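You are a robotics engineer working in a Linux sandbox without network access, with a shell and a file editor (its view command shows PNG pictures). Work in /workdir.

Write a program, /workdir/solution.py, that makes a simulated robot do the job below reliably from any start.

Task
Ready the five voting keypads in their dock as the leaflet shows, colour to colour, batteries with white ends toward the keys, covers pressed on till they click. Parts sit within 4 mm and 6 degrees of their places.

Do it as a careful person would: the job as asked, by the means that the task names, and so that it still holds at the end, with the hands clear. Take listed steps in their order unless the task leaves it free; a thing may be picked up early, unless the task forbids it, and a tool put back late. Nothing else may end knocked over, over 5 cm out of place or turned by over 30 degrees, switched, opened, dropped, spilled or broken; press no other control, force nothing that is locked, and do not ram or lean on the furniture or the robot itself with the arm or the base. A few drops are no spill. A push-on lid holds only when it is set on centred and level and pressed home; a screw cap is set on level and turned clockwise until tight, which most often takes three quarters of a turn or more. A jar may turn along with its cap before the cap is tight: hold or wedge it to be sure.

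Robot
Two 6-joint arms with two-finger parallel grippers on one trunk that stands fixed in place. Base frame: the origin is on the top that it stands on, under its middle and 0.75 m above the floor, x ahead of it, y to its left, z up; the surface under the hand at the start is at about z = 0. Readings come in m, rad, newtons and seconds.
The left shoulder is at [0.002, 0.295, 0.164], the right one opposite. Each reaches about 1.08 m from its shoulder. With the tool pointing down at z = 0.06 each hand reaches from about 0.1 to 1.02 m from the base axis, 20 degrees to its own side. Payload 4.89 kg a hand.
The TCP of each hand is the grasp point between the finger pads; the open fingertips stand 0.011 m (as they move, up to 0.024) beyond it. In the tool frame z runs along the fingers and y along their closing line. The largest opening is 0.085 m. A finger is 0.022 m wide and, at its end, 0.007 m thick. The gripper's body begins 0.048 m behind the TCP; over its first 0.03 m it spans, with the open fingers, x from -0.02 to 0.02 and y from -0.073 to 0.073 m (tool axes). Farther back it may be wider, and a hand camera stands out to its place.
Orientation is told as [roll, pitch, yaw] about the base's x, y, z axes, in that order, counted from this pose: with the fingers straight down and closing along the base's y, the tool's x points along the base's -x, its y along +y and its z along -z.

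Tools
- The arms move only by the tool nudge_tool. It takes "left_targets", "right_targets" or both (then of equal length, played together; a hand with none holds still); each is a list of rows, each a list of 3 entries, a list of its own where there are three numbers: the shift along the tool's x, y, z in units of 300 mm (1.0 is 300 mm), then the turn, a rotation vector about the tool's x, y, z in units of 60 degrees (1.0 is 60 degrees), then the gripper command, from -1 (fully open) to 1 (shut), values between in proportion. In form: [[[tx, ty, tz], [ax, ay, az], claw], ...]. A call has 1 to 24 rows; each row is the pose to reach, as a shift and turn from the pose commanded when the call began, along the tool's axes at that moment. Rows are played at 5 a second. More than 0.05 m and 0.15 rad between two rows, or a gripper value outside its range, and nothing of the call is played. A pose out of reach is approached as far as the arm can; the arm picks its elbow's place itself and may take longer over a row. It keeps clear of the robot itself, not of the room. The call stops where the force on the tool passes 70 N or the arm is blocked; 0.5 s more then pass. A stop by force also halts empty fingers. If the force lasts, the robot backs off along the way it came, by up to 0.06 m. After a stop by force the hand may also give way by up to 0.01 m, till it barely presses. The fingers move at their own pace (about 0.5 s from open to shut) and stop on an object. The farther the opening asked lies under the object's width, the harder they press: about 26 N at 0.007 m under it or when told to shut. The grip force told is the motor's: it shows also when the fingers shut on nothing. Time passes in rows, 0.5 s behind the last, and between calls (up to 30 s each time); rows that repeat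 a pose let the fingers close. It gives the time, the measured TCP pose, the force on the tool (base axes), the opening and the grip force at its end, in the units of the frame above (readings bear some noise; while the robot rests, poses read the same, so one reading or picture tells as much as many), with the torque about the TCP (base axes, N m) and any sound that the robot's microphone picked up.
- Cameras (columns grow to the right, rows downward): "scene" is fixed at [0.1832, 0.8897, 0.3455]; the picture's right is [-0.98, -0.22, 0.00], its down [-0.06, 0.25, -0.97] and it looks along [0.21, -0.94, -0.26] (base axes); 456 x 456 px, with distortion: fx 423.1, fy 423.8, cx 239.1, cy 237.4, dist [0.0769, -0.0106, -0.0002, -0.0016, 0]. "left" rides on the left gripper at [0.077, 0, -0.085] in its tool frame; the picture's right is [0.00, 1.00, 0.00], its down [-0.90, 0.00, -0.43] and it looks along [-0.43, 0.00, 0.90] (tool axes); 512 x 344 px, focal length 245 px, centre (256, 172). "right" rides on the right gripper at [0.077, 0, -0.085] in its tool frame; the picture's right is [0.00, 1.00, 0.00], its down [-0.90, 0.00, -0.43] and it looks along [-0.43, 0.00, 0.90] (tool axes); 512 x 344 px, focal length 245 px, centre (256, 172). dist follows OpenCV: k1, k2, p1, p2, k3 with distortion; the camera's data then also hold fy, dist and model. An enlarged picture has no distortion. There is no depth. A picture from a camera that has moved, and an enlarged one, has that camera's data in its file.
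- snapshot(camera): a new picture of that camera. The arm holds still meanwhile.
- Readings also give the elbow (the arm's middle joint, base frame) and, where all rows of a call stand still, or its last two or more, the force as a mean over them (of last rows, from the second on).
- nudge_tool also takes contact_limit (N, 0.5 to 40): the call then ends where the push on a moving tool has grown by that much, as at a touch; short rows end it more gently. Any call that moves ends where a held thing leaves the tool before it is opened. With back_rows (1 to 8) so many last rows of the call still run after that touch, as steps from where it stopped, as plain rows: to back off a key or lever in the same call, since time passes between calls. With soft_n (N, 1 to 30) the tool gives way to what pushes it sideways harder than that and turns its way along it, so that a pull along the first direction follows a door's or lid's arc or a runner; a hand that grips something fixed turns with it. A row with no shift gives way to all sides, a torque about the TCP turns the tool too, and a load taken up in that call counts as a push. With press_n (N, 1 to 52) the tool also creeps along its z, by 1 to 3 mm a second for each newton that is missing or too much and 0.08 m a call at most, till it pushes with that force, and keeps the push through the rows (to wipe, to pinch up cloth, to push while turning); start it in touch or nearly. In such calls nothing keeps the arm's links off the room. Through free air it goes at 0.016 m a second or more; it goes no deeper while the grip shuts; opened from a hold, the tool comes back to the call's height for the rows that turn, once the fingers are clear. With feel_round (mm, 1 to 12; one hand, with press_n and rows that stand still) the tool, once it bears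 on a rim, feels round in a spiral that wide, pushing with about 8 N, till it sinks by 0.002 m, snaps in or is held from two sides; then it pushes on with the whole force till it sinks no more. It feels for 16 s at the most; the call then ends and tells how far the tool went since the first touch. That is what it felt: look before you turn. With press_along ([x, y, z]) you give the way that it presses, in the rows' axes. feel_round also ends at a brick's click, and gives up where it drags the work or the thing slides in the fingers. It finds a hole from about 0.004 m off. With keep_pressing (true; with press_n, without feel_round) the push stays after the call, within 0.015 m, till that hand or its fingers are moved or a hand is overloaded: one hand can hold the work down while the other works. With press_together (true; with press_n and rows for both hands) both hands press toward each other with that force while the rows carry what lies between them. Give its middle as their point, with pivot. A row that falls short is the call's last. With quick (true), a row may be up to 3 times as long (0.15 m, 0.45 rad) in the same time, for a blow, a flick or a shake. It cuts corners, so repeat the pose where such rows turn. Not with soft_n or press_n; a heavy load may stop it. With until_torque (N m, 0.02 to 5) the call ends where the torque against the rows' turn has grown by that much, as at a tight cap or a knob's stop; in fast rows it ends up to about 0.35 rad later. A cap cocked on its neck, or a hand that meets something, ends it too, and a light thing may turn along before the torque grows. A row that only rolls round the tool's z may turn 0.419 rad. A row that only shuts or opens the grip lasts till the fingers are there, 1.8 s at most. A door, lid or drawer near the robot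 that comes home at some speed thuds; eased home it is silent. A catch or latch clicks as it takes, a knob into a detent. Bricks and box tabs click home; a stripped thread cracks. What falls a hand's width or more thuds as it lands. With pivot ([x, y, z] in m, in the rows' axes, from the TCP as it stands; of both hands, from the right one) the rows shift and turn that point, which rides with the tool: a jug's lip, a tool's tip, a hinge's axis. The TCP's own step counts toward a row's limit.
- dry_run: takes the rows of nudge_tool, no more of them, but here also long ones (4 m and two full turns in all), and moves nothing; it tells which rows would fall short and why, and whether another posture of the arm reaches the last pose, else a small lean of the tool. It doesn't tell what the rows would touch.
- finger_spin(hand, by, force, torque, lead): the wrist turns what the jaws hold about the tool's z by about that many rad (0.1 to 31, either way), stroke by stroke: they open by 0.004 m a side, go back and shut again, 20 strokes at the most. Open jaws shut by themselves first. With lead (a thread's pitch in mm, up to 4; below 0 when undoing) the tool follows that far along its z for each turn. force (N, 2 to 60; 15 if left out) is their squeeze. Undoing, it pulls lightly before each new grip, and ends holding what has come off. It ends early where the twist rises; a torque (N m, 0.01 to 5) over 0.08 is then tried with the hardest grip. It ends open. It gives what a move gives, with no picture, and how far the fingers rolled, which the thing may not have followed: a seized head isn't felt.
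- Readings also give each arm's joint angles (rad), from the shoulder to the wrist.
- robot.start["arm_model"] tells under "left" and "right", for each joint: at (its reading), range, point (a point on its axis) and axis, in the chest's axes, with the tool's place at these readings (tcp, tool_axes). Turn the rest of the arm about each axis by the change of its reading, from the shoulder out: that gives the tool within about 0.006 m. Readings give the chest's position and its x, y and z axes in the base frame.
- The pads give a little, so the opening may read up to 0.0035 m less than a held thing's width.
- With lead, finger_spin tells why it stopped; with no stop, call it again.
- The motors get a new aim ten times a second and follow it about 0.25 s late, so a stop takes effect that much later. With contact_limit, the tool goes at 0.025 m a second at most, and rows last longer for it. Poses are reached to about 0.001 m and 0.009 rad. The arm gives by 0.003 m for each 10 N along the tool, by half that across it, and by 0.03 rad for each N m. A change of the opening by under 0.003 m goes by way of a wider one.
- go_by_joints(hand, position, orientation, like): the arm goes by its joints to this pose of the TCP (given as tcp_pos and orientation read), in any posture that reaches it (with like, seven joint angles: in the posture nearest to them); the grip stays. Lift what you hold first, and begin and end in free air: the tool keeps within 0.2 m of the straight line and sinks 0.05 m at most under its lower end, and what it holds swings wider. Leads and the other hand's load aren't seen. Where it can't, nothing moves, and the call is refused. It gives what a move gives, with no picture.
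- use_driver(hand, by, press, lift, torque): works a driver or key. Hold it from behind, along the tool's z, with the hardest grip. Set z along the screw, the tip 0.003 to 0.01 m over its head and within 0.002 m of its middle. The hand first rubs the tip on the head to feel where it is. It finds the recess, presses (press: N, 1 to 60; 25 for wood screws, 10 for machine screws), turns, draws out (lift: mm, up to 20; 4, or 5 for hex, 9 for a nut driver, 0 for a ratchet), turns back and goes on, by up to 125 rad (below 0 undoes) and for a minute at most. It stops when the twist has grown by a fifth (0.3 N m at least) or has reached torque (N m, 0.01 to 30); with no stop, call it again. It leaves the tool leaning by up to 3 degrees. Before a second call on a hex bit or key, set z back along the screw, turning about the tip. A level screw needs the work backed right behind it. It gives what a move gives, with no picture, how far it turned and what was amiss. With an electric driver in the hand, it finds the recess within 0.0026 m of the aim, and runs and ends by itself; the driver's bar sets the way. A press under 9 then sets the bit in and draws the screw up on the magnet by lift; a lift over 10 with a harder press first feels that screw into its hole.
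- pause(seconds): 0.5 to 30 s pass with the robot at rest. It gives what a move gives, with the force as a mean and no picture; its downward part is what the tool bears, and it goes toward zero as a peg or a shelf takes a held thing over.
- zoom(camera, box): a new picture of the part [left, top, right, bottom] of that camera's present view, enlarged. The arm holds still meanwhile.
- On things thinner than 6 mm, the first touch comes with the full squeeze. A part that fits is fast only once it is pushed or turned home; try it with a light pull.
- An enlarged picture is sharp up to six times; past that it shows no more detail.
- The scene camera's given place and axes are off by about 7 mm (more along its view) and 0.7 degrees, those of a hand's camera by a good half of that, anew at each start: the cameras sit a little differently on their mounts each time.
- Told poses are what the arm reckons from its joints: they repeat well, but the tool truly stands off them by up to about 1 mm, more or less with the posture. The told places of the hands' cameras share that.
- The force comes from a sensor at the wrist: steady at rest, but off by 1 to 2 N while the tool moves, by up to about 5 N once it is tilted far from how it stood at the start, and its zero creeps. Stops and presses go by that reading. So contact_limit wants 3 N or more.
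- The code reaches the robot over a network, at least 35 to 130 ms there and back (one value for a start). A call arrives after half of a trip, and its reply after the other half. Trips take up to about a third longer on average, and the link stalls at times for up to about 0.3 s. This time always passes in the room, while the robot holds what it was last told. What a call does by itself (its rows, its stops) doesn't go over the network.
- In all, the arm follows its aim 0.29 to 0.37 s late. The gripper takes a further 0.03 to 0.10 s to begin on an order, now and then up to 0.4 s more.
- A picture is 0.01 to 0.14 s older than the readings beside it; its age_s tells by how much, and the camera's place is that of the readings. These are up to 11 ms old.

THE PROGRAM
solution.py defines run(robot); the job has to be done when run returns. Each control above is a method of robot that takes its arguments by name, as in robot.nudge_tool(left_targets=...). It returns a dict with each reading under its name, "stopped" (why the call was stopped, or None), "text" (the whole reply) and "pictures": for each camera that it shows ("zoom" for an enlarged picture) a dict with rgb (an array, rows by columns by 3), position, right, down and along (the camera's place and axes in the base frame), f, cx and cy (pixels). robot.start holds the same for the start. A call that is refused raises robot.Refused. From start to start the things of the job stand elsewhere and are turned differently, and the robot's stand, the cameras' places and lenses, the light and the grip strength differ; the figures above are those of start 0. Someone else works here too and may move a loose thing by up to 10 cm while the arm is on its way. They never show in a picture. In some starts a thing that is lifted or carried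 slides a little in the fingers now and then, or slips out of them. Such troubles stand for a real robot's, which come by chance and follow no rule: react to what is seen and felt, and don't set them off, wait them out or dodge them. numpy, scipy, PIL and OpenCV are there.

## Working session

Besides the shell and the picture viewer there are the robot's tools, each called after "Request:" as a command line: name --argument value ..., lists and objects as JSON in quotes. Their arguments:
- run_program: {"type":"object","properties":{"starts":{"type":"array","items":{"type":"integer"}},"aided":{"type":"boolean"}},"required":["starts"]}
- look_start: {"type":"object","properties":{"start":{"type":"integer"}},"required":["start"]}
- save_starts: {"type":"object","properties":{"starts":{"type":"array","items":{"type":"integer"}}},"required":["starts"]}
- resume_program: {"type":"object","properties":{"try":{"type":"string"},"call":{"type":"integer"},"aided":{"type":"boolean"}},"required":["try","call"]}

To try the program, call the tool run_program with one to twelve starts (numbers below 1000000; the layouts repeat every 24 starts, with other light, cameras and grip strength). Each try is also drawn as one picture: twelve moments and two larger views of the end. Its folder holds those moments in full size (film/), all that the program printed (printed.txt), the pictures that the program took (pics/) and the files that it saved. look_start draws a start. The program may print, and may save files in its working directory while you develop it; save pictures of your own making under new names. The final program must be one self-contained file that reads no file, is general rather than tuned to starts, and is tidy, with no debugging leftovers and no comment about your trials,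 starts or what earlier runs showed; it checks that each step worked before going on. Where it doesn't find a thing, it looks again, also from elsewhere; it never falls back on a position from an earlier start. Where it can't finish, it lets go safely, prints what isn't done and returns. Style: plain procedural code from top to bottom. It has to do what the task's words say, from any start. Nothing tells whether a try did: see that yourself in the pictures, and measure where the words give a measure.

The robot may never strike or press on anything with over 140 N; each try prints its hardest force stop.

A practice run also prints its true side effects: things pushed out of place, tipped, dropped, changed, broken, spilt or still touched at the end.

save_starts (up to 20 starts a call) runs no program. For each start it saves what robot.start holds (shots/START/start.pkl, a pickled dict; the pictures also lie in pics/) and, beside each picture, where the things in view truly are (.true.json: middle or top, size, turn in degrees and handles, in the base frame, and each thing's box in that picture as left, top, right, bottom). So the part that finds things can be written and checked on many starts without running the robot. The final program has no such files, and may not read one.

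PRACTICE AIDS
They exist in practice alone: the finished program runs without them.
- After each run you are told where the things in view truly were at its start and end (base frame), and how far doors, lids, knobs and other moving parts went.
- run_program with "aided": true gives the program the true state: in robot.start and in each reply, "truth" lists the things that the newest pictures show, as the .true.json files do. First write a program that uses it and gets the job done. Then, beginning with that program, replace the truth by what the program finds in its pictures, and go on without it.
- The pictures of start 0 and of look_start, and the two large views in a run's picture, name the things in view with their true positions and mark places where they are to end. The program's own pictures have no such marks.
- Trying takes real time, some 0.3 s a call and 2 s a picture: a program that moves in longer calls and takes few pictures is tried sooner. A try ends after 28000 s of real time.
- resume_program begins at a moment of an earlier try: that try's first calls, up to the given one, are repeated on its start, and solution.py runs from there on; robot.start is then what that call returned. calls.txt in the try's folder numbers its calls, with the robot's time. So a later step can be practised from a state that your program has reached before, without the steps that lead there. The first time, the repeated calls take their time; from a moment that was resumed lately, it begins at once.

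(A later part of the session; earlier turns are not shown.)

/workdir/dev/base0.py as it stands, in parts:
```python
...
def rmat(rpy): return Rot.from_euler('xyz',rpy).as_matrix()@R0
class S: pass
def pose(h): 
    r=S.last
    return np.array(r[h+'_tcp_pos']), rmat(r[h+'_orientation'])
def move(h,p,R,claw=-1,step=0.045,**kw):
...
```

View /workdir/tmp/a.png

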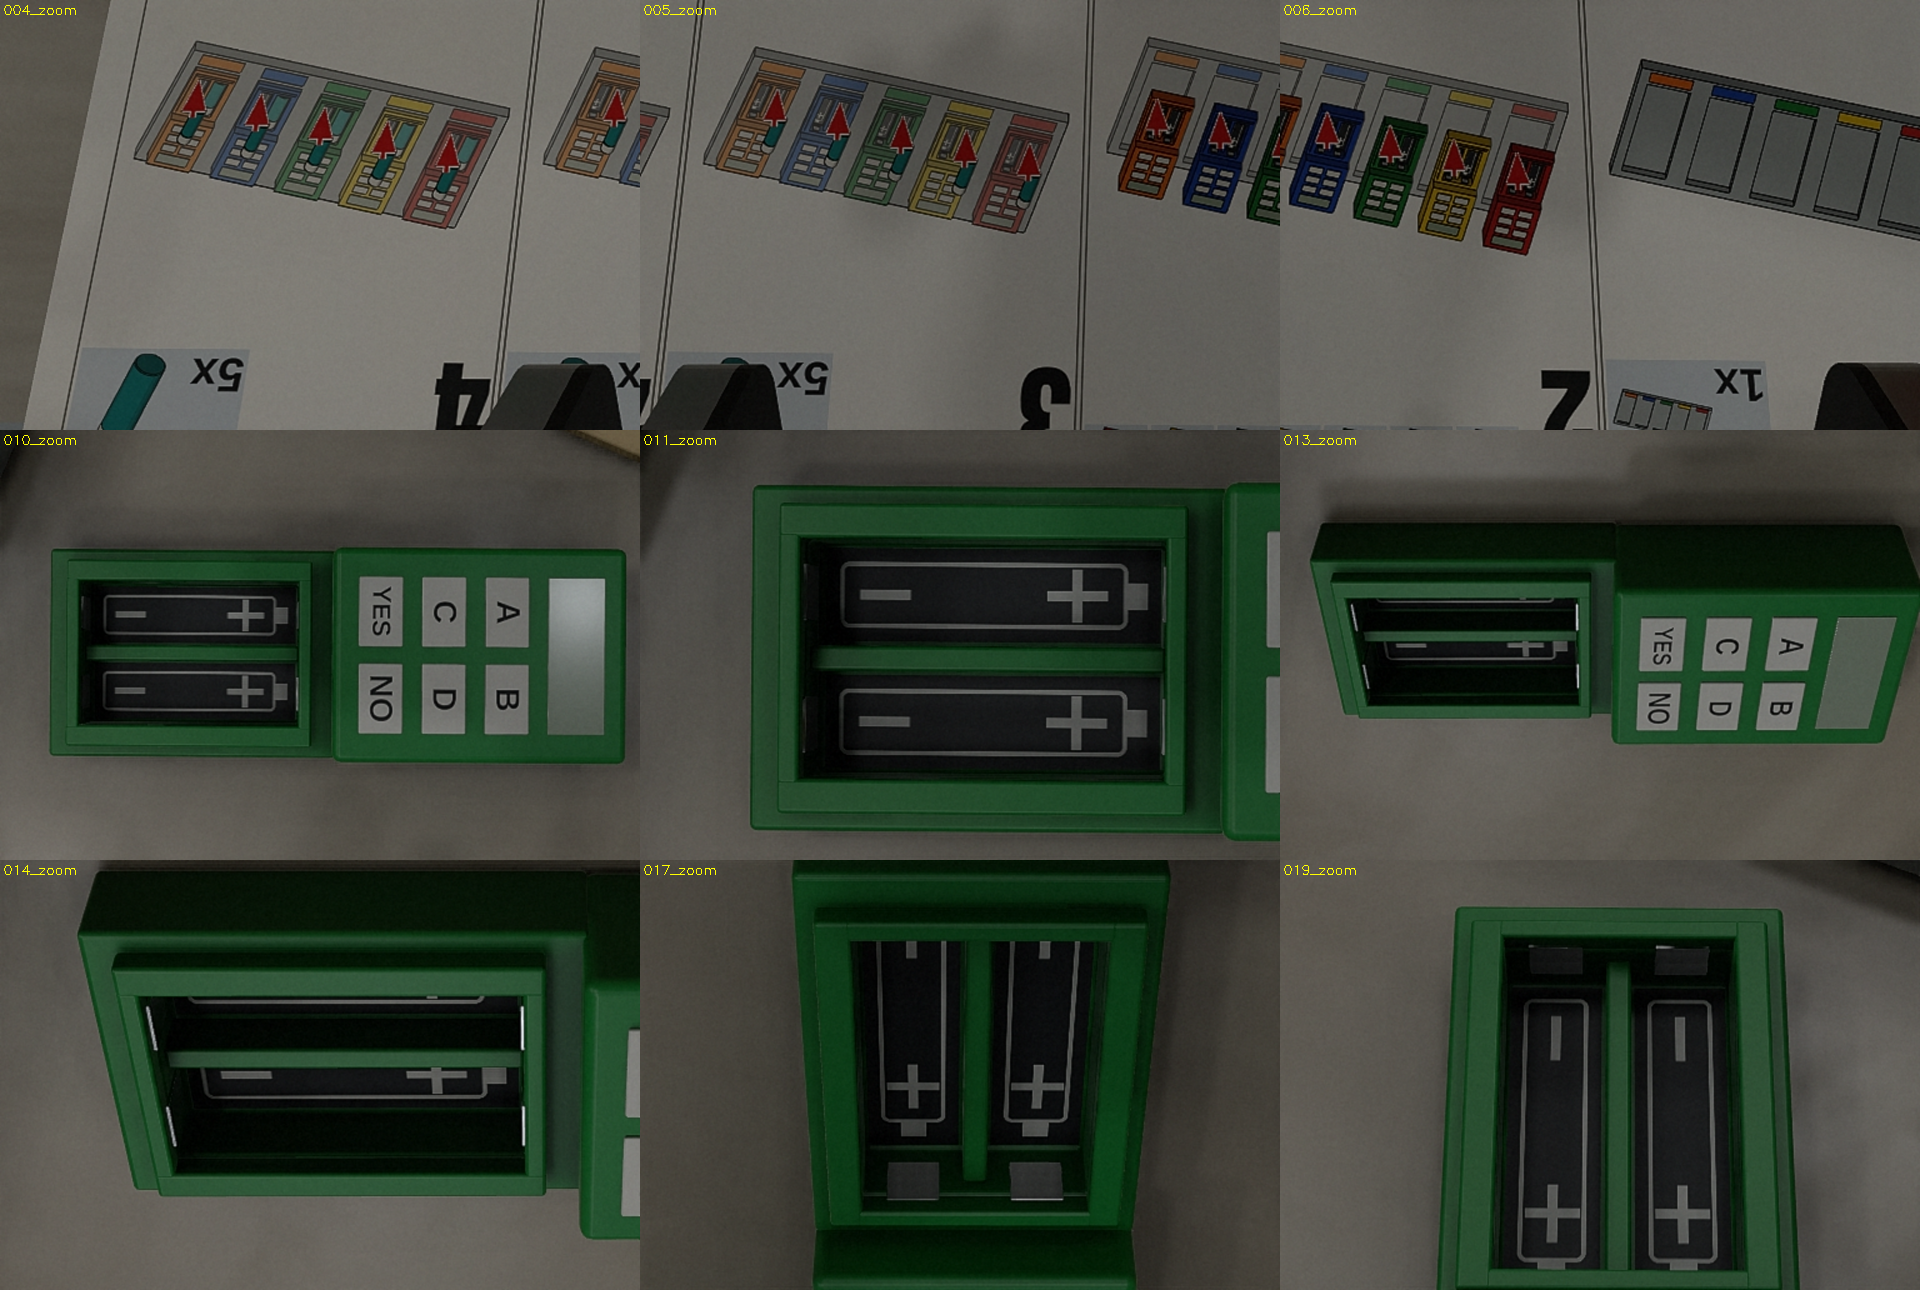

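View /workdir/tmp/b.png

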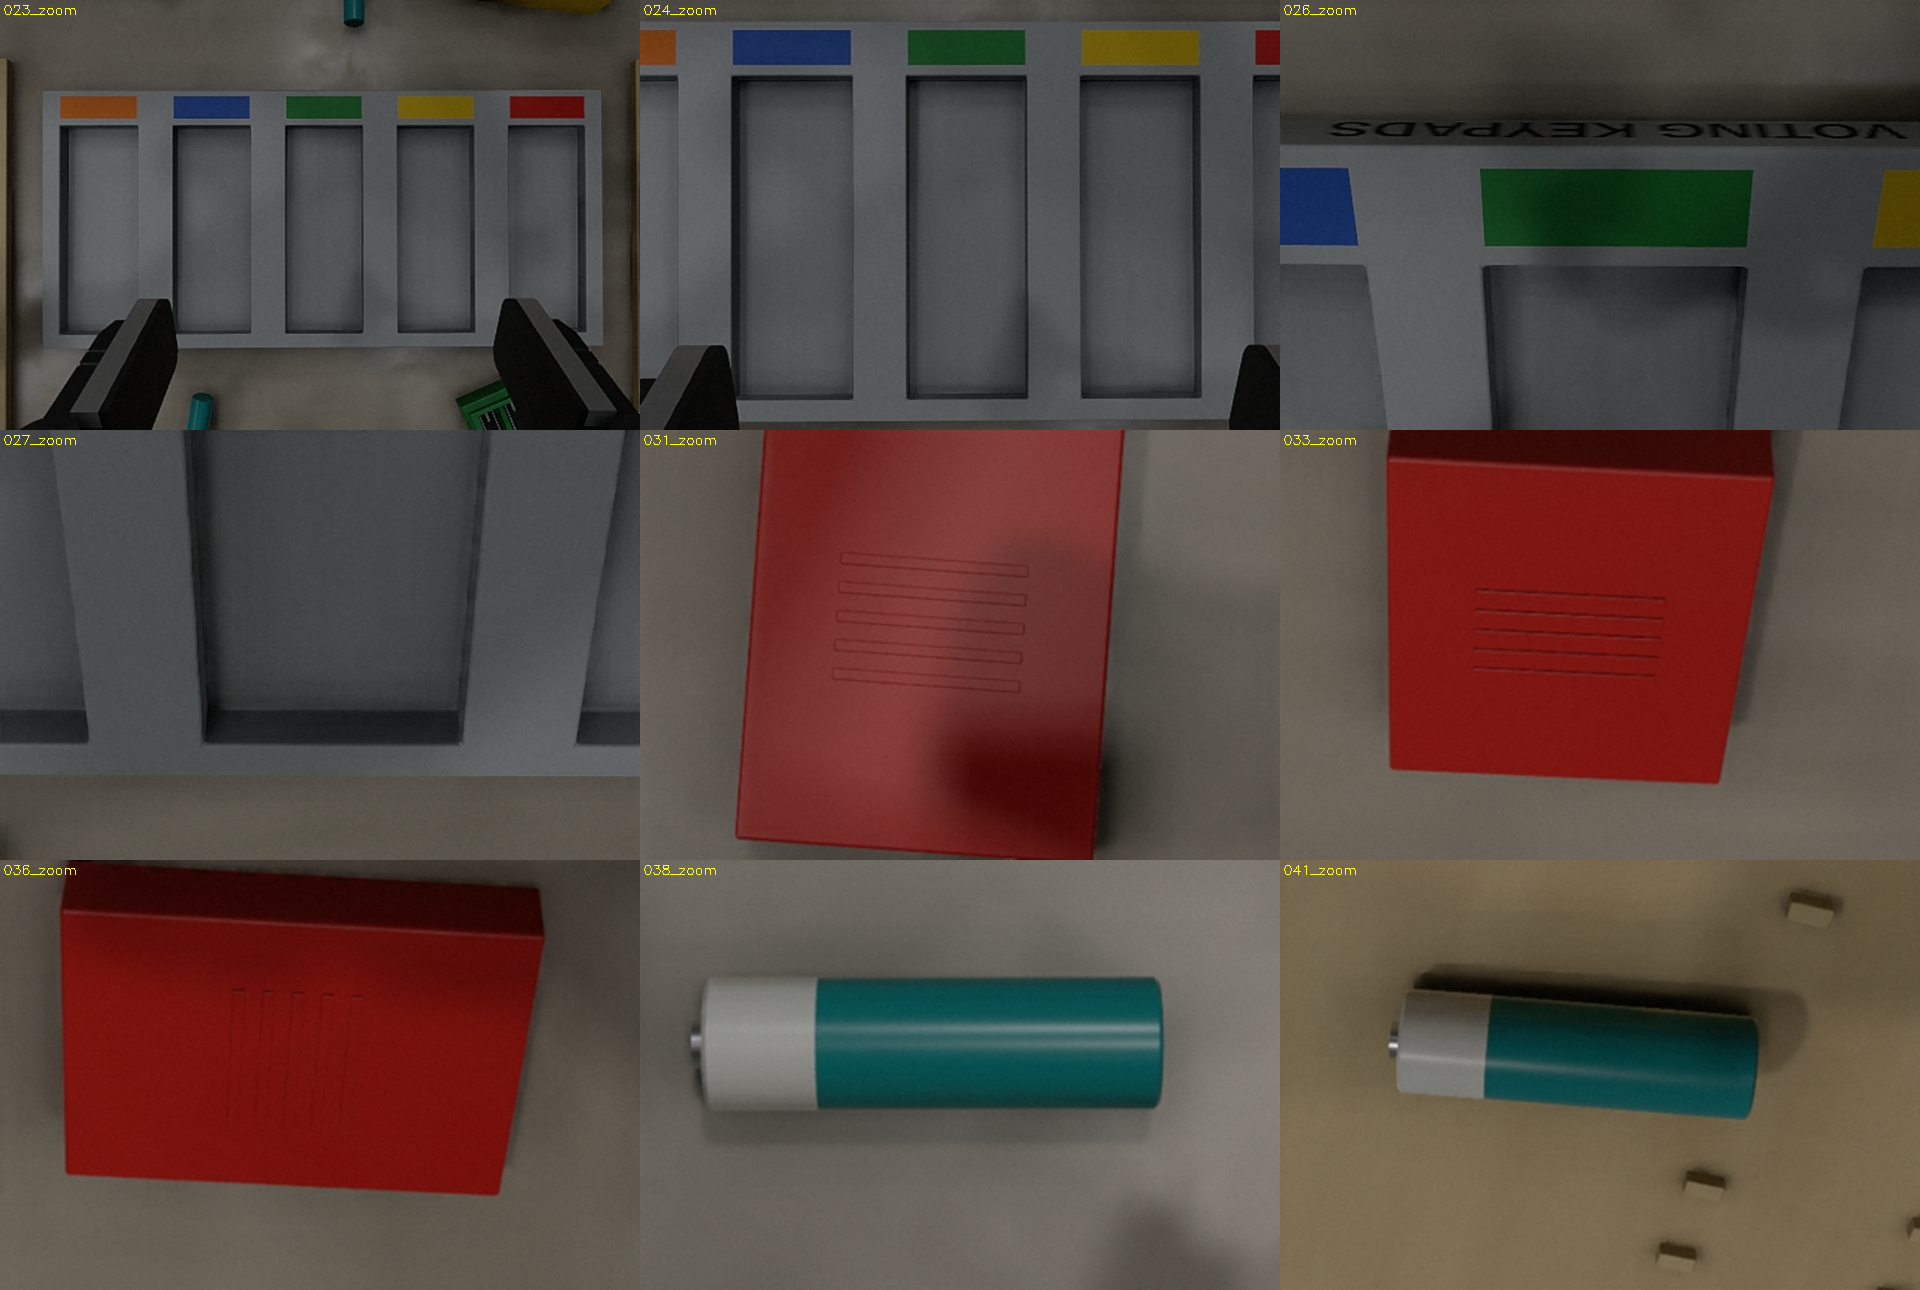

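```bash
cd /workdir; cat > dev/e3.py <<'E'
LOG=[]
def keep(tag,r):
    LOG.append((tag,{k:v for k,v in S.last.items() if k not in('pictures','text')},r['pictures']))
def show(tag,h='left'):
    r=S.last; print(tag,r['clock'],r[h+'_tcp_pos'],r[h+'_orientation'],r[h+'_contact_force'],r[h+'_grip_width'],r['stopped'])
def run(robot):
    S.robot=robot; S.last=robot.start
    Z=[[0,0,0],[0,0,0],-1]
    move('left',[0.4,0.07,0.2],rmat([0,0,0]))
    for i in range(3):
        S.last=robot.pause(seconds=0.5); show('pause')
    for i in range(2):
        S.last=robot.nudge_tool(left_targets=[Z]); show('zero')
    for i in range(4):
        move('left',[0.4,0.07,0.2],rmat([0,0,0]))
    for i in range(4):
        S.last=robot.nudge_tool(left_targets=[[[0.0003/0.3,0,0],[0,0,0],-1]]); show('x0.3')
    for i in range(4):
        S.last=robot.nudge_tool(left_targets=[[[0,0,0],[0,0,0.002/1.047],-1]]); show('yaw.002')
    for i in range(4):
        S.last=robot.nudge_tool(left_targets=[[[0,0,0.01/0.3],[0,0,0],-1]]); show('z10')
    r=robot.snapshot(camera='left'); print(r.keys())
    for yaw,z,pitch in [(0,0.2,0),(1.4,0.2,0),(2.8,0.2,0),(1.4,0.1,0),(0,0.1,0),(-1.4,0.1,0),(-2.4,0.1,0),(-1.4,0.2,0),(0,0.2,0.4),(0,0.15,-0.3)]:
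        move('left',[0.34,0.07,z],rmat([0,pitch,yaw]))
        keep('dock',robot.snapshot(camera='left'))
        keep('dockz',robot.zoom(camera='left',box=[128,30,384,202]))
    move('left',[0.34,0.07,0.1],rmat([0,0,0]))
    for claw in [-1,-0.5,0,0.5,1]:
        move('left',[0.34,0.07,0.07],rmat([0,0,0]),claw=claw)
        S.last=robot.pause(seconds=0.5); show('claw %s'%claw)
        keep('claw',robot.snapshot(camera='left'))
    move('left',[0.34,0.07,0.1],rmat([0,0,0]),claw=-1)
    move('left',[0.50,0.09,0.1],rmat([0,0,0]),claw=-1)
    for claw in [-1,-0.6,-0.2,0.2,0.6,1]:
        move('left',[0.50,0.09,0.035],rmat([0,0,0]),claw=claw)
        S.last=robot.pause(seconds=0.5); show('claw %s'%claw)
        move('left',[0.50,0.09,0.0],rmat([0,0,0]),claw=claw,step=0.003,contact_limit=4)
        show('touch'); 
        if claw==1: print(S.last['text'])
        S.last=robot.pause(seconds=0.5); show('after')
        move('left',[0.50,0.09,0.035],rmat([0,0,0]),claw=claw)
    r=robot.dry_run(left_targets=[[[1.0,0.8,0],[0,0,0],-1],[[1.2,1.0,0],[0,0,0],-1]]); print(r)
    pickle.dump(LOG,open('log.pkl','wb'))
E
cat dev/base0.py dev/e3.py > solution.py
```

```text
(no output)
```

Request:
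run_program --starts '[4]'

```text
start 4: the program ran to its end; ended at 105 s after 102 calls; force stops 0; side effects: none; picture: runs/006_start4/film.png
truly, at the start (base frame, m): keypad dock middle [0.34, 0.07, 0.009], turned -90.0 degrees; voting keypad middle [0.48, 0.365, 0.021], turned -90.0 degrees; voting keypad middle [0.164, 0.196, 0.013], turned 82.0 degrees; voting keypad middle [0.519, 0.21, 0.013], turned 23.0 degrees; voting keypad middle [0.336, 0.365, 0.021], turned -90.0 degrees; voting keypad middle [0.408, 0.365, 0.021], turned -90.0 degrees; battery middle [0.531, -0.448, 0.007], turned 34.0 degrees; battery middle [0.181, 0.091, 0.007], turned 180.0 degrees; battery cover middle [0.419, -0.465, 0.005], turned 176.0 degrees; battery middle [0.651, -0.3, 0.007], turned 55.0 degrees; battery middle [0.311, -0.299, 0.015], turned -81.0 degrees; battery cover middle [0.599, -0.215, 0.011], turned -67.0 degrees; battery middle [0.573, -0.305, 0.015], turned -39.0 degrees; battery middle [0.156, -0.037, 0.007], turned -14.0 degrees; battery cover middle [0.531, -0.084, 0.005], turned 28.0 degrees; battery middle [0.639, -0.381, 0.007], turned 50.0 degrees
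truly, at the end (base frame, m): keypad dock middle [0.34, 0.07, 0.009], turned -90.0 degrees; voting keypad middle [0.48, 0.365, 0.021], turned -90.0 degrees; voting keypad middle [0.164, 0.196, 0.013], turned 82.0 degrees; voting keypad middle [0.519, 0.21, 0.013], turned 23.0 degrees; voting keypad middle [0.336, 0.365, 0.021], turned -90.0 degrees; voting keypad middle [0.408, 0.365, 0.021], turned -90.0 degrees; battery middle [0.531, -0.448, 0.007], turned 34.0 degrees; battery middle [0.181, 0.091, 0.007], turned 180.0 degrees; battery cover middle [0.419, -0.465, 0.005], turned 176.0 degrees; battery middle [0.651, -0.3, 0.007], turned 55.0 degrees; battery middle [0.311, -0.299, 0.015], turned -81.0 degrees; battery cover middle [0.599, -0.215, 0.011], turned -67.0 degrees; battery middle [0.573, -0.305, 0.015], turned -39.0 degrees; battery middle [0.156, -0.037, 0.007], turned -14.0 degrees; battery cover middle [0.531, -0.084, 0.005], turned 28.0 degrees; battery middle [0.639, -0.381, 0.007], turned 50.0 degrees
1 stopped in row 6 (left hand): the force on the tool changed by as much as was asked; the commanded pose now lies on the row's line, as far along as the tool got
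after 97.8 [0.5001, 0.0898, 0.0242] [0.0, 0.0, -0.003] [-0.2, 0.0, 0.6] 0.0171 None
move left [0.5   0.09  0.035] -> [0.5001, 0.0901, 0.035] [0.0, 0.0, 0.005] None [] 0.82 98.8
move left [0.5   0.09  0.035] -> [0.5001, 0.0901, 0.035] [0.0, 0.0, -0.003] None [] 0.95 99.7
claw 1 100.8 [0.5001, 0.0901, 0.035] [0.0, 0.0, -0.003] [-0.1, -0.2, 0.2] 0.0 None
move left [0.5  0.09 0.  ] -> [0.5001, 0.0899, 0.0241] [0.0, 0.002, -0.003] stopped in row 6 (left hand): the force on the tool changed by as much as was asked; the commanded pose now lies on the row's line, as far along as the tool got [] 1.7 102.7
touch 102.7 [0.5001, 0.0899, 0.0241] [0.0, 0.002, -0.003] [0.0, -0.1, 1.5] 0.0 stopped in row 6 (left hand): the force on the tool changed by as much as was asked; the commanded pose now lies on the row's line, as far along as the tool got
clock: 102.7
left_tcp_pos: [0.5001, 0.0899, 0.0241]
left_orientation: [0.0, 0.002, -0.003]
left_contact_force: [0.0, -0.1, 1.5]
left_torque: [0.02, 0.01, 0.0]
left_grip_width: 0.0
left_finger_force: 16.8
left_joint angles: [0.398, 0.407, 0.0, 1.99, 2.396, 1.571, 0.393]
left_elbow: [0.212, 0.349, 0.5539]
right_tcp_pos: [0.4905, -0.2724, 0.2929]
right_orientation: [0.0, 0.0, -0.002]
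right_contact_force: [-0.6, 0.4, -0.4]
right_torque: [-0.06, -0.08, 0.0]
right_grip_width: 0.0851
right_finger_force: 0.0
right_joint angles: [0.031, -0.127, 0.0, 1.827, 1.7, 1.571, 0.033]
right_elbow: [0.0061, -0.4149, 0.586]
left joints allow a turn about the tool's z of: [3.316, -2.618]
chest position: [0.0002, -0.0001, 0.1641]
chest axes: [[1.0, 0.0, 0.0], [0.0, 1.0, 0.0], [0.0, 0.0, 1.0]]
stopped in row 6 (left hand): the force on the tool changed by as much as was asked; the commanded pose now lies on the row's line, as far along as the tool got
after 103.8 [0.5001, 0.0899, 0.0241] [0.0, 0.0, -0.003] [0.1, 0.2, 0.9] 0.0 None
move left [0.5   0.09  0.035] -> [0.4999, 0.0901, 0.0347] [0.0, 0.0, -0.003] None [] 0.86 104.7
{'stopped': None, 'text': "left hand would fall short: row 1, 2 (row 1: the arm would meet the robot's body; short by 0.077 m and 0.0 rad; no clear posture reaches the last pose from here)", 'left hand would fall short': "row 1, 2 (row 1: the arm would meet the robot's body; short by 0.077 m and 0.0 rad; no clear posture reaches the last pose from here)", 'pictures': {}}
```

```bash
cd /workdir; cut -c1-130 runs/006_start4/printed.txt | sed 's/stopped in row.*/STOP/' | head -92; ls runs/006_start4
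```

```text
move left [0.4  0.07 0.2 ] -> [0.3994, 0.0704, 0.2001] [0.0, -0.002, 0.0] None [] 1.71 1.7
pause 2.8 [0.3998, 0.0703, 0.2003] [0.0, 0.0, 0.0] [0.2, 0.5, 0.2] 0.0851 None
pause 4.0 [0.3998, 0.0703, 0.2003] [0.0, 0.0, 0.0] [0.3, 0.3, 0.2] 0.0851 None
pause 5.1 [0.3998, 0.0703, 0.2003] [0.0, 0.0, 0.0] [0.2, 0.3, 0.3] 0.0851 None
zero 6.0 [0.3998, 0.0703, 0.2003] [0.0, 0.0, 0.0] [0.3, 0.3, 0.3] 0.0851 None
zero 6.9 [0.3998, 0.0703, 0.2003] [0.0, 0.0, 0.0] [0.2, 0.3, 0.2] 0.0851 None
move left [0.4  0.07 0.2 ] -> [0.4004, 0.0693, 0.1995] [0.0, 0.0, 0.0] None [] 0.96 7.9
move left [0.4  0.07 0.2 ] -> [0.3995, 0.0703, 0.2004] [0.0, 0.0, 0.0] None [] 0.91 8.8
move left [0.4  0.07 0.2 ] -> [0.3996, 0.0702, 0.2004] [0.0, 0.0, 0.0] None [] 0.87 9.7
move left [0.4  0.07 0.2 ] -> [0.401, 0.0697, 0.1993] [0.0, 0.0, 0.0] None [] 0.92 10.7
x0.3 11.8 [0.4003, 0.0694, 0.1992] [0.0, 0.0, 0.0] [0.1, -0.2, 0.6] 0.0851 None
x0.3 12.7 [0.4003, 0.0694, 0.1993] [0.0, 0.0, 0.0] [0.0, -0.3, 0.3] 0.0851 None
x0.3 13.6 [0.3997, 0.0702, 0.1993] [0.0, 0.0, 0.0] [0.5, -0.2, 0.3] 0.0851 None
x0.3 14.6 [0.3997, 0.0702, 0.1993] [0.0, 0.0, 0.0] [0.3, -0.2, 0.4] 0.0851 None
yaw.002 15.5 [0.3997, 0.0702, 0.1993] [0.0, 0.0, 0.0] [0.4, -0.1, 0.5] 0.0851 None
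yaw.002 16.4 [0.3997, 0.0702, 0.1993] [0.0, 0.0, 0.0] [0.0, 0.1, 0.4] 0.0851 None
yaw.002 17.3 [0.3997, 0.0702, 0.1993] [0.0, 0.0, -0.009] [0.0, -0.1, 0.2] 0.0851 None
yaw.002 18.3 [0.3997, 0.0702, 0.1993] [0.0, 0.0, -0.009] [0.2, -0.1, 0.3] 0.0851 None
z10 19.2 [0.3988, 0.0699, 0.1897] [0.0, 0.0, -0.009] [0.5, 0.2, 0.6] 0.0851 None
z10 20.1 [0.3991, 0.0697, 0.1794] [0.0, 0.0, -0.009] [0.1, 0.3, 0.3] 0.0851 None
z10 21.1 [0.3988, 0.0696, 0.1698] [0.0, 0.0, -0.009] [0.1, -0.4, 0.3] 0.0851 None
z10 22.0 [0.399, 0.0696, 0.1591] [0.0, 0.0, -0.009] [-0.1, 0.1, 0.3] 0.0851 None
dict_keys(['stopped', 'text', 'taken', 'pictures'])
move left [0.34 0.07 0.2 ] -> [0.3402, 0.0704, 0.2001] [0.0, -0.002, 0.0] None [] 1.22 23.2
move left [0.34 0.07 0.2 ] -> [0.3406, 0.0696, 0.1998] [0.002, 0.0, 1.407] None [] 3.03 26.4
move left [0.34 0.07 0.2 ] -> [0.3411, 0.072, 0.2006] [0.004, 0.0, 2.477] None [] 2.62 29.2
move left [0.34 0.07 0.1 ] -> [0.3398, 0.0697, 0.0997] [-0.002, 0.006, 1.396] None [] 2.55 31.8
move left [0.34 0.07 0.1 ] -> [0.3397, 0.0697, 0.0997] [0.0, 0.0, 0.005] None [] 2.8 34.8
move left [0.34 0.07 0.1 ] -> [0.3403, 0.0701, 0.1004] [-0.002, 0.0, -1.4] None [] 2.98 38.0
move left [0.34 0.07 0.1 ] -> [0.3403, 0.07, 0.1002] [-0.003, 0.0, -2.404] None [] 2.47 40.7
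move left [0.34 0.07 0.2 ] -> [0.3391, 0.0704, 0.1995] [0.003, 0.007, -1.398] None [] 2.47 43.3
move left [0.34 0.07 0.2 ] -> [0.3406, 0.0694, 0.2008] [-0.009, 0.4, -0.004] None [] 3.27 46.5
move left [0.34 0.07 0.15] -> [0.3397, 0.0701, 0.1496] [0.003, -0.295, -0.004] None [] 2.21 48.7
move left [0.34 0.07 0.1 ] -> [0.3408, 0.0701, 0.1001] [0.0, -0.003, 0.003] None [] 1.43 50.3
move left [0.34 0.07 0.07] -> [0.3394, 0.0705, 0.0703] [0.002, -0.003, 0.005] None [] 1.05 51.2
claw -1 52.4 [0.3393, 0.0706, 0.0704] [0.002, -0.003, 0.005] [0.3, -0.1, 0.3] 0.0851 None
move left [0.34 0.07 0.07] -> [0.34, 0.0696, 0.0694] [-0.002, 0.003, -0.004] None [] 1.48 54.0
claw -0.5 55.1 [0.34, 0.0696, 0.0694] [-0.002, 0.003, -0.004] [0.1, -0.2, 0.8] 0.0644 None
move left [0.34 0.07 0.07] -> [0.3406, 0.07, 0.0705] [0.002, -0.004, 0.005] None [] 1.6 56.8
claw 0 57.9 [0.3406, 0.07, 0.0705] [0.002, -0.004, 0.005] [-0.3, -0.4, 0.4] 0.0423 None
move left [0.34 0.07 0.07] -> [0.3397, 0.0705, 0.0696] [-0.003, 0.003, -0.004] None [] 0.98 59.0
claw 0.5 60.1 [0.3397, 0.0704, 0.0696] [-0.003, 0.003, -0.004] [0.0, -0.3, 0.3] 0.0213 None
move left [0.34 0.07 0.07] -> [0.3399, 0.0694, 0.0695] [0.002, -0.003, -0.006] None [] 1.02 61.2
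claw 1 62.3 [0.34, 0.0695, 0.0695] [0.0, -0.003, -0.004] [0.3, -0.2, 0.4] 0.0 None
move left [0.34 0.07 0.1 ] -> [0.3396, 0.07, 0.1007] [0.003, 0.003, 0.005] None [] 1.6 64.0
move left [0.5  0.09 0.1 ] -> [0.5009, 0.0904, 0.0999] [-0.002, 0.0, -0.004] None [] 2.14 65.5
move left [0.5   0.09  0.035] -> [0.4995, 0.0892, 0.035] [0.0, -0.002, 0.005] None [] 1.24 66.6
claw -1 67.8 [0.4995, 0.0893, 0.0348] [-0.002, -0.002, 0.005] [0.4, -0.5, 0.2] 0.0847 None
move left [0.5  0.09 0.  ] -> [0.5004, 0.0897, 0.0108] [0.0, 0.0, -0.003] STOP
touch 70.5 [0.5004, 0.0897, 0.0108] [0.0, 0.0, -0.003] [0.4, -0.4, 1.3] 0.0851 STOP
after 71.6 [0.5004, 0.0897, 0.0108] [0.0, -0.002, -0.003] [0.7, -0.3, 1.0] 0.0851 None
move left [0.5   0.09  0.035] -> [0.4997, 0.0902, 0.0353] [-0.002, -0.002, -0.003] None [] 1.01 72.6
move left [0.5   0.09  0.035] -> [0.4996, 0.0903, 0.0351] [0.007, 0.003, 0.003] None [] 0.96 73.5
claw -0.6 74.6 [0.4997, 0.0901, 0.0351] [0.007, 0.001, 0.003] [-0.2, 0.2, 0.3] 0.0679 None
move left [0.5  0.09 0.  ] -> [0.5002, 0.0898, 0.0169] [0.0, 0.0, 0.004] STOP
touch 76.9 [0.5002, 0.0898, 0.0169] [0.0, 0.0, 0.004] [0.3, -0.2, 0.9] 0.0679 STOP
after 78.0 [0.5002, 0.0899, 0.0169] [0.0, 0.0, 0.004] [0.0, -0.1, 0.8] 0.0679 None
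move left [0.5   0.09  0.035] -> [0.4999, 0.09, 0.0349] [0.0, -0.002, 0.004] None [] 0.91 79.0
move left [0.5   0.09  0.035] -> [0.5, 0.0901, 0.0348] [-0.004, 0.007, -0.003] None [] 1.36 80.5
claw -0.2 81.6 [0.5, 0.0901, 0.0348] [-0.004, 0.007, -0.003] [0.4, 0.1, 0.7] 0.0511 None
move left [0.5  0.09 0.  ] -> [0.5004, 0.0898, 0.0209] [0.0, 0.0, -0.003] STOP
touch 83.6 [0.5004, 0.0898, 0.0209] [0.0, 0.0, -0.003] [0.1, -0.4, 1.1] 0.0511 STOP
after 84.8 [0.5004, 0.0898, 0.0209] [0.0, 0.0, -0.003] [0.0, -0.3, 0.6] 0.0511 None
move left [0.5   0.09  0.035] -> [0.5, 0.0899, 0.0347] [0.0, 0.0, -0.003] None [] 0.96 85.7
move left [0.5   0.09  0.035] -> [0.5, 0.0899, 0.0355] [0.0, 0.0, 0.005] None [] 1.39 87.2
claw 0.2 88.3 [0.5, 0.0899, 0.0354] [0.0, 0.0, 0.005] [-0.3, -0.3, 0.0] 0.0339 None
move left [0.5  0.09 0.  ] -> [0.5, 0.0905, 0.0231] [0.0, 0.0, 0.005] STOP
touch 90.2 [0.5, 0.0905, 0.0231] [0.0, 0.0, 0.005] [0.0, -0.1, 1.1] 0.0339 STOP
after 91.3 [0.5, 0.0905, 0.0231] [0.0, 0.0, 0.005] [0.1, -0.2, 0.8] 0.0339 None
move left [0.5   0.09  0.035] -> [0.4991, 0.0901, 0.0348] [0.0, 0.0, -0.003] None [] 0.76 92.2
move left [0.5   0.09  0.035] -> [0.5005, 0.0892, 0.0348] [0.0, 0.0, -0.003] None [] 1.03 93.8
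claw 0.6 94.9 [0.5005, 0.0892, 0.0348] [0.0, 0.0, -0.003] [-0.1, -0.4, 0.5] 0.0171 None
move left [0.5  0.09 0.  ] -> [0.5001, 0.0898, 0.0242] [0.0, 0.0, -0.003] STOP
touch 96.7 [0.5001, 0.0898, 0.0242] [0.0, 0.0, -0.003] [0.1, 0.0, 1.2] 0.0171 STOP
after 97.8 [0.5001, 0.0898, 0.0242] [0.0, 0.0, -0.003] [-0.2, 0.0, 0.6] 0.0171 None
move left [0.5   0.09  0.035] -> [0.5001, 0.0901, 0.035] [0.0, 0.0, 0.005] None [] 0.82 98.8
move left [0.5   0.09  0.035] -> [0.5001, 0.0901, 0.035] [0.0, 0.0, -0.003] None [] 0.95 99.7
claw 1 100.8 [0.5001, 0.0901, 0.035] [0.0, 0.0, -0.003] [-0.1, -0.2, 0.2] 0.0 None
move left [0.5  0.09 0.  ] -> [0.5001, 0.0899, 0.0241] [0.0, 0.002, -0.003] STOP
touch 102.7 [0.5001, 0.0899, 0.0241] [0.0, 0.002, -0.003] [0.0, -0.1, 1.5] 0.0 STOP
clock: 102.7
left_tcp_pos: [0.5001, 0.0899, 0.0241]
left_orientation: [0.0, 0.002, -0.003]
left_contact_force: [0.0, -0.1, 1.5]
left_torque: [0.02, 0.01, 0.0]
left_grip_width: 0.0
left_finger_force: 16.8
left_joint angles: [0.398, 0.407, 0.0, 1.99, 2.396, 1.571, 0.393]
left_elbow: [0.212, 0.349, 0.5539]
right_tcp_pos: [0.4905, -0.2724, 0.2929]
right_orientation: [0.0, 0.0, -0.002]
right_contact_force: [-0.6, 0.4, -0.4]
calls.txt
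film
film.png
log.pkl
pics
printed.txt
solution.py
```

```bash
cd /workdir; cat > dev/e4.py <<'E'
LOG=[]
class C: pass
def cmd(tag,ps,**kw):
    rows=[[list(C.R.T@(np.array(p)-C.p)/0.3),list(Rot.from_matrix(C.R.T@R).as_rotvec()/np.radians(60)),-1] for p,R in ps]
    r=S.last=S.robot.nudge_tool(left_targets=rows,**kw)
    C.p,C.R=np.array(ps[-1][0]),ps[-1][1]
    p,R=pose('left')
    e=(p-C.p)*1000; w=Rot.from_matrix(R@C.R.T).as_rotvec()*1000
    print(tag,np.round(e,1),np.round(w,0),r['left_joint angles'])
def line(tag,p,R,n,hold=0,**kw):
    p=np.array(p); w=Rot.from_matrix(C.R.T@R).as_rotvec()
    cmd(tag,[(C.p+(p-C.p)*(i+1)/n,C.R@Rot.from_rotvec(w*(i+1)/n).as_matrix()) for i in range(n)]+[(p,R)]*hold,**kw)
def run(robot):
    S.robot=robot; S.last=robot.start
    C.p,C.R=pose('left')
    P=np.array([0.34,0.07,0.15])
    line('go',P,rmat([0,0,0]),8)
    for i in list(range(1,15))+list(range(13,-1,-1)):
        line('yaw%d'%i,P,rmat([0,0,i*0.001]),1)
    for i in list(range(1,13)):
        line('x%.1f'%(i*.2),P+[i*0.0002,0,0],rmat([0,0,0]),1)
    rng=np.random.default_rng(0)
    for n,hold,d,a in [(1,0,0.005,0.03),(5,0,0.005,0.03),(1,0,0.02,0.1),(5,0,0.02,0.1),(2,3,0.02,0.1),(12,0,0.01,0.05)]:
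        for k in range(4):
            v=rng.normal(size=3); v*=d/np.linalg.norm(v); w=rng.normal(size=3); w*=a/np.linalg.norm(w)
            line('  away',P+v,rmat(w),1)
            line('back n%d h%d d%g'%(n,hold,d),P,rmat([0,0,0]),n,hold)
E
cat dev/base0.py dev/e4.py > solution.py
```

```text
(no output)
```

Request:
run_program --starts '[4]'

```text
start 4: the program ran to its end; ended at 103 s after 89 calls; force stops 0; side effects: none; picture: runs/007_start4/film.png
truly, at the start (base frame, m): keypad dock middle [0.34, 0.07, 0.009], turned -90.0 degrees; voting keypad middle [0.48, 0.365, 0.021], turned -90.0 degrees; voting keypad middle [0.164, 0.196, 0.013], turned 82.0 degrees; voting keypad middle [0.519, 0.21, 0.013], turned 23.0 degrees; voting keypad middle [0.336, 0.365, 0.021], turned -90.0 degrees; voting keypad middle [0.408, 0.365, 0.021], turned -90.0 degrees; battery middle [0.531, -0.448, 0.007], turned 34.0 degrees; battery middle [0.181, 0.091, 0.007], turned 180.0 degrees; battery cover middle [0.419, -0.465, 0.005], turned 176.0 degrees; battery middle [0.651, -0.3, 0.007], turned 55.0 degrees; battery middle [0.311, -0.299, 0.015], turned -81.0 degrees; battery cover middle [0.599, -0.215, 0.011], turned -67.0 degrees; battery middle [0.573, -0.305, 0.015], turned -39.0 degrees; battery middle [0.156, -0.037, 0.007], turned -14.0 degrees; battery cover middle [0.531, -0.084, 0.005], turned 28.0 degrees; battery middle [0.639, -0.381, 0.007], turned 50.0 degrees
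truly, at the end (base frame, m): keypad dock middle [0.34, 0.07, 0.009], turned -90.0 degrees; voting keypad middle [0.48, 0.365, 0.021], turned -90.0 degrees; voting keypad middle [0.164, 0.196, 0.013], turned 82.0 degrees; voting keypad middle [0.519, 0.21, 0.013], turned 23.0 degrees; voting keypad middle [0.336, 0.365, 0.021], turned -90.0 degrees; voting keypad middle [0.408, 0.365, 0.021], turned -90.0 degrees; battery middle [0.531, -0.448, 0.007], turned 34.0 degrees; battery middle [0.181, 0.091, 0.007], turned 180.0 degrees; battery cover middle [0.419, -0.465, 0.005], turned 176.0 degrees; battery middle [0.651, -0.3, 0.007], turned 55.0 degrees; battery middle [0.311, -0.299, 0.015], turned -81.0 degrees; battery cover middle [0.599, -0.215, 0.011], turned -67.0 degrees; battery middle [0.573, -0.305, 0.015], turned -39.0 degrees; battery middle [0.156, -0.037, 0.007], turned -14.0 degrees; battery cover middle [0.531, -0.084, 0.005], turned 28.0 degrees; battery middle [0.639, -0.381, 0.007], turned 50.0 degrees
 0.0, 2.098, 2.046, 1.482, 0.531]
back n1 h0 d0.02 [-0.1  0.   0.2] [-2. -2.  2.] [0.592, -0.028, 0.0, 2.126, 2.101, 1.571, 0.593]
  away [0.3 0.5 0.5] [-0. -2. -2.] [0.501, -0.072, 0.0, 2.164, 2.142, 1.487, 0.532]
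back n1 h0 d0.02 [ 0.1  0.  -0.2] [-2. -2. -2.] [0.592, -0.026, 0.0, 2.124, 2.1, 1.571, 0.592]
  away [-0.7 -0.   0.3] [-0. -2. -5.] [0.571, -0.065, 0.0, 2.135, 2.149, 1.532, 0.62]
back n5 h0 d0.02 [-0.2  0.4 -0.2] [-2. -3. -0.] [0.592, -0.03, 0.0, 2.128, 2.101, 1.571, 0.592]
  away [ 0.1 -0.6  0. ] [ 1.  5. -2.] [0.534, -0.093, 0.0, 2.192, 2.143, 1.539, 0.449]
back n5 h0 d0.02 [-0.6  0.  -0.3] [-2. -4. -4.] [0.593, -0.028, 0.0, 2.128, 2.103, 1.573, 0.59]
  away [ 0.2  0.5 -0.3] [-3. -4.  0.] [0.635, -0.063, 0.0, 2.136, 2.065, 1.635, 0.712]
back n5 h0 d0.02 [ 0.3 -0.2 -0.1] [-2. -0.  4.] [0.592, -0.026, 0.0, 2.122, 2.098, 1.569, 0.595]
  away [ 0.2 -0.4 -0.5] [-4. -2.  0.] [0.524, -0.082, 0.0, 2.199, 2.136, 1.51, 0.604]
back n5 h0 d0.02 [-0.2 -0.4 -0.1] [-3.  2. -2.] [0.592, -0.026, 0.0, 2.124, 2.098, 1.567, 0.59]
  away [-0.4 -0.2  0.3] [3. 2. 1.] [0.562, -0.003, 0.0, 2.162, 2.178, 1.492, 0.62]
back n2 h3 d0.02 [-0.2  0.3  0.8] [ 0.  0. -2.] [0.592, -0.028, 0.0, 2.122, 2.094, 1.571, 0.592]
  away [-0.6 -0.2  0.3] [-2. -0. -1.] [0.606, -0.061, 0.0, 2.145, 2.169, 1.532, 0.644]
back n2 h3 d0.02 [-0.5  0.   0.3] [-4.  2.  0.] [0.592, -0.03, 0.0, 2.126, 2.098, 1.567, 0.592]
  away [-0.2  0.1  0.5] [-1. -4. -4.] [0.644, -0.045, 0.0, 2.154, 2.107, 1.627, 0.726]
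back n2 h3 d0.02 [-0.1  0.3 -0.3] [ 2. -2. -2.] [0.593, -0.026, 0.0, 2.124, 2.098, 1.574, 0.593]
  away [-0.2  0.2  0.4] [-1. -1.  2.] [0.6, 0.012, 0.0, 2.019, 1.965, 1.573, 0.672]
back n2 h3 d0.02 [-0.1  0.1  0.5] [-1. -3. -2.] [0.593, -0.03, 0.0, 2.126, 2.1, 1.571, 0.59]
  away [-0.6 -0.2 -0.1] [ 4. -5.  3.] [0.553, -0.049, 0.0, 2.152, 2.131, 1.541, 0.532]
back n12 h0 d0.01 [ 0.1  0.3 -0.3] [-4.  0. -5.] [0.59, -0.03, 0.0, 2.128, 2.101, 1.567, 0.586]
  away [-0.2 -0.4 -0.2] [ 3.  0. -2.] [0.599, -0.059, 0.0, 2.18, 2.166, 1.566, 0.606]
back n12 h0 d0.01 [-0.6 -0.5 -0.2] [ 2. -0. -3.] [0.595, -0.026, 0.0, 2.122, 2.096, 1.573, 0.592]
  away [-0.9  0.3  0.1] [ 1. -0. -2.] [0.572, -0.023, 0.0, 2.108, 2.044, 1.574, 0.597]
back n12 h0 d0.01 [-0.2  0.3 -0.2] [ 3.  2. -0.] [0.593, -0.024, 0.0, 2.122, 2.093, 1.573, 0.593]
  away [-0.1 -0.2  0.2] [ 2. -3.  2.] [0.604, -0.031, 0.0, 2.112, 2.04, 1.583, 0.634]
back n12 h0 d0.01 [-0.6  0.3  0.4] [-2. -0.  2.] [0.592, -0.03, 0.0, 2.126, 2.098, 1.569, 0.593]
```

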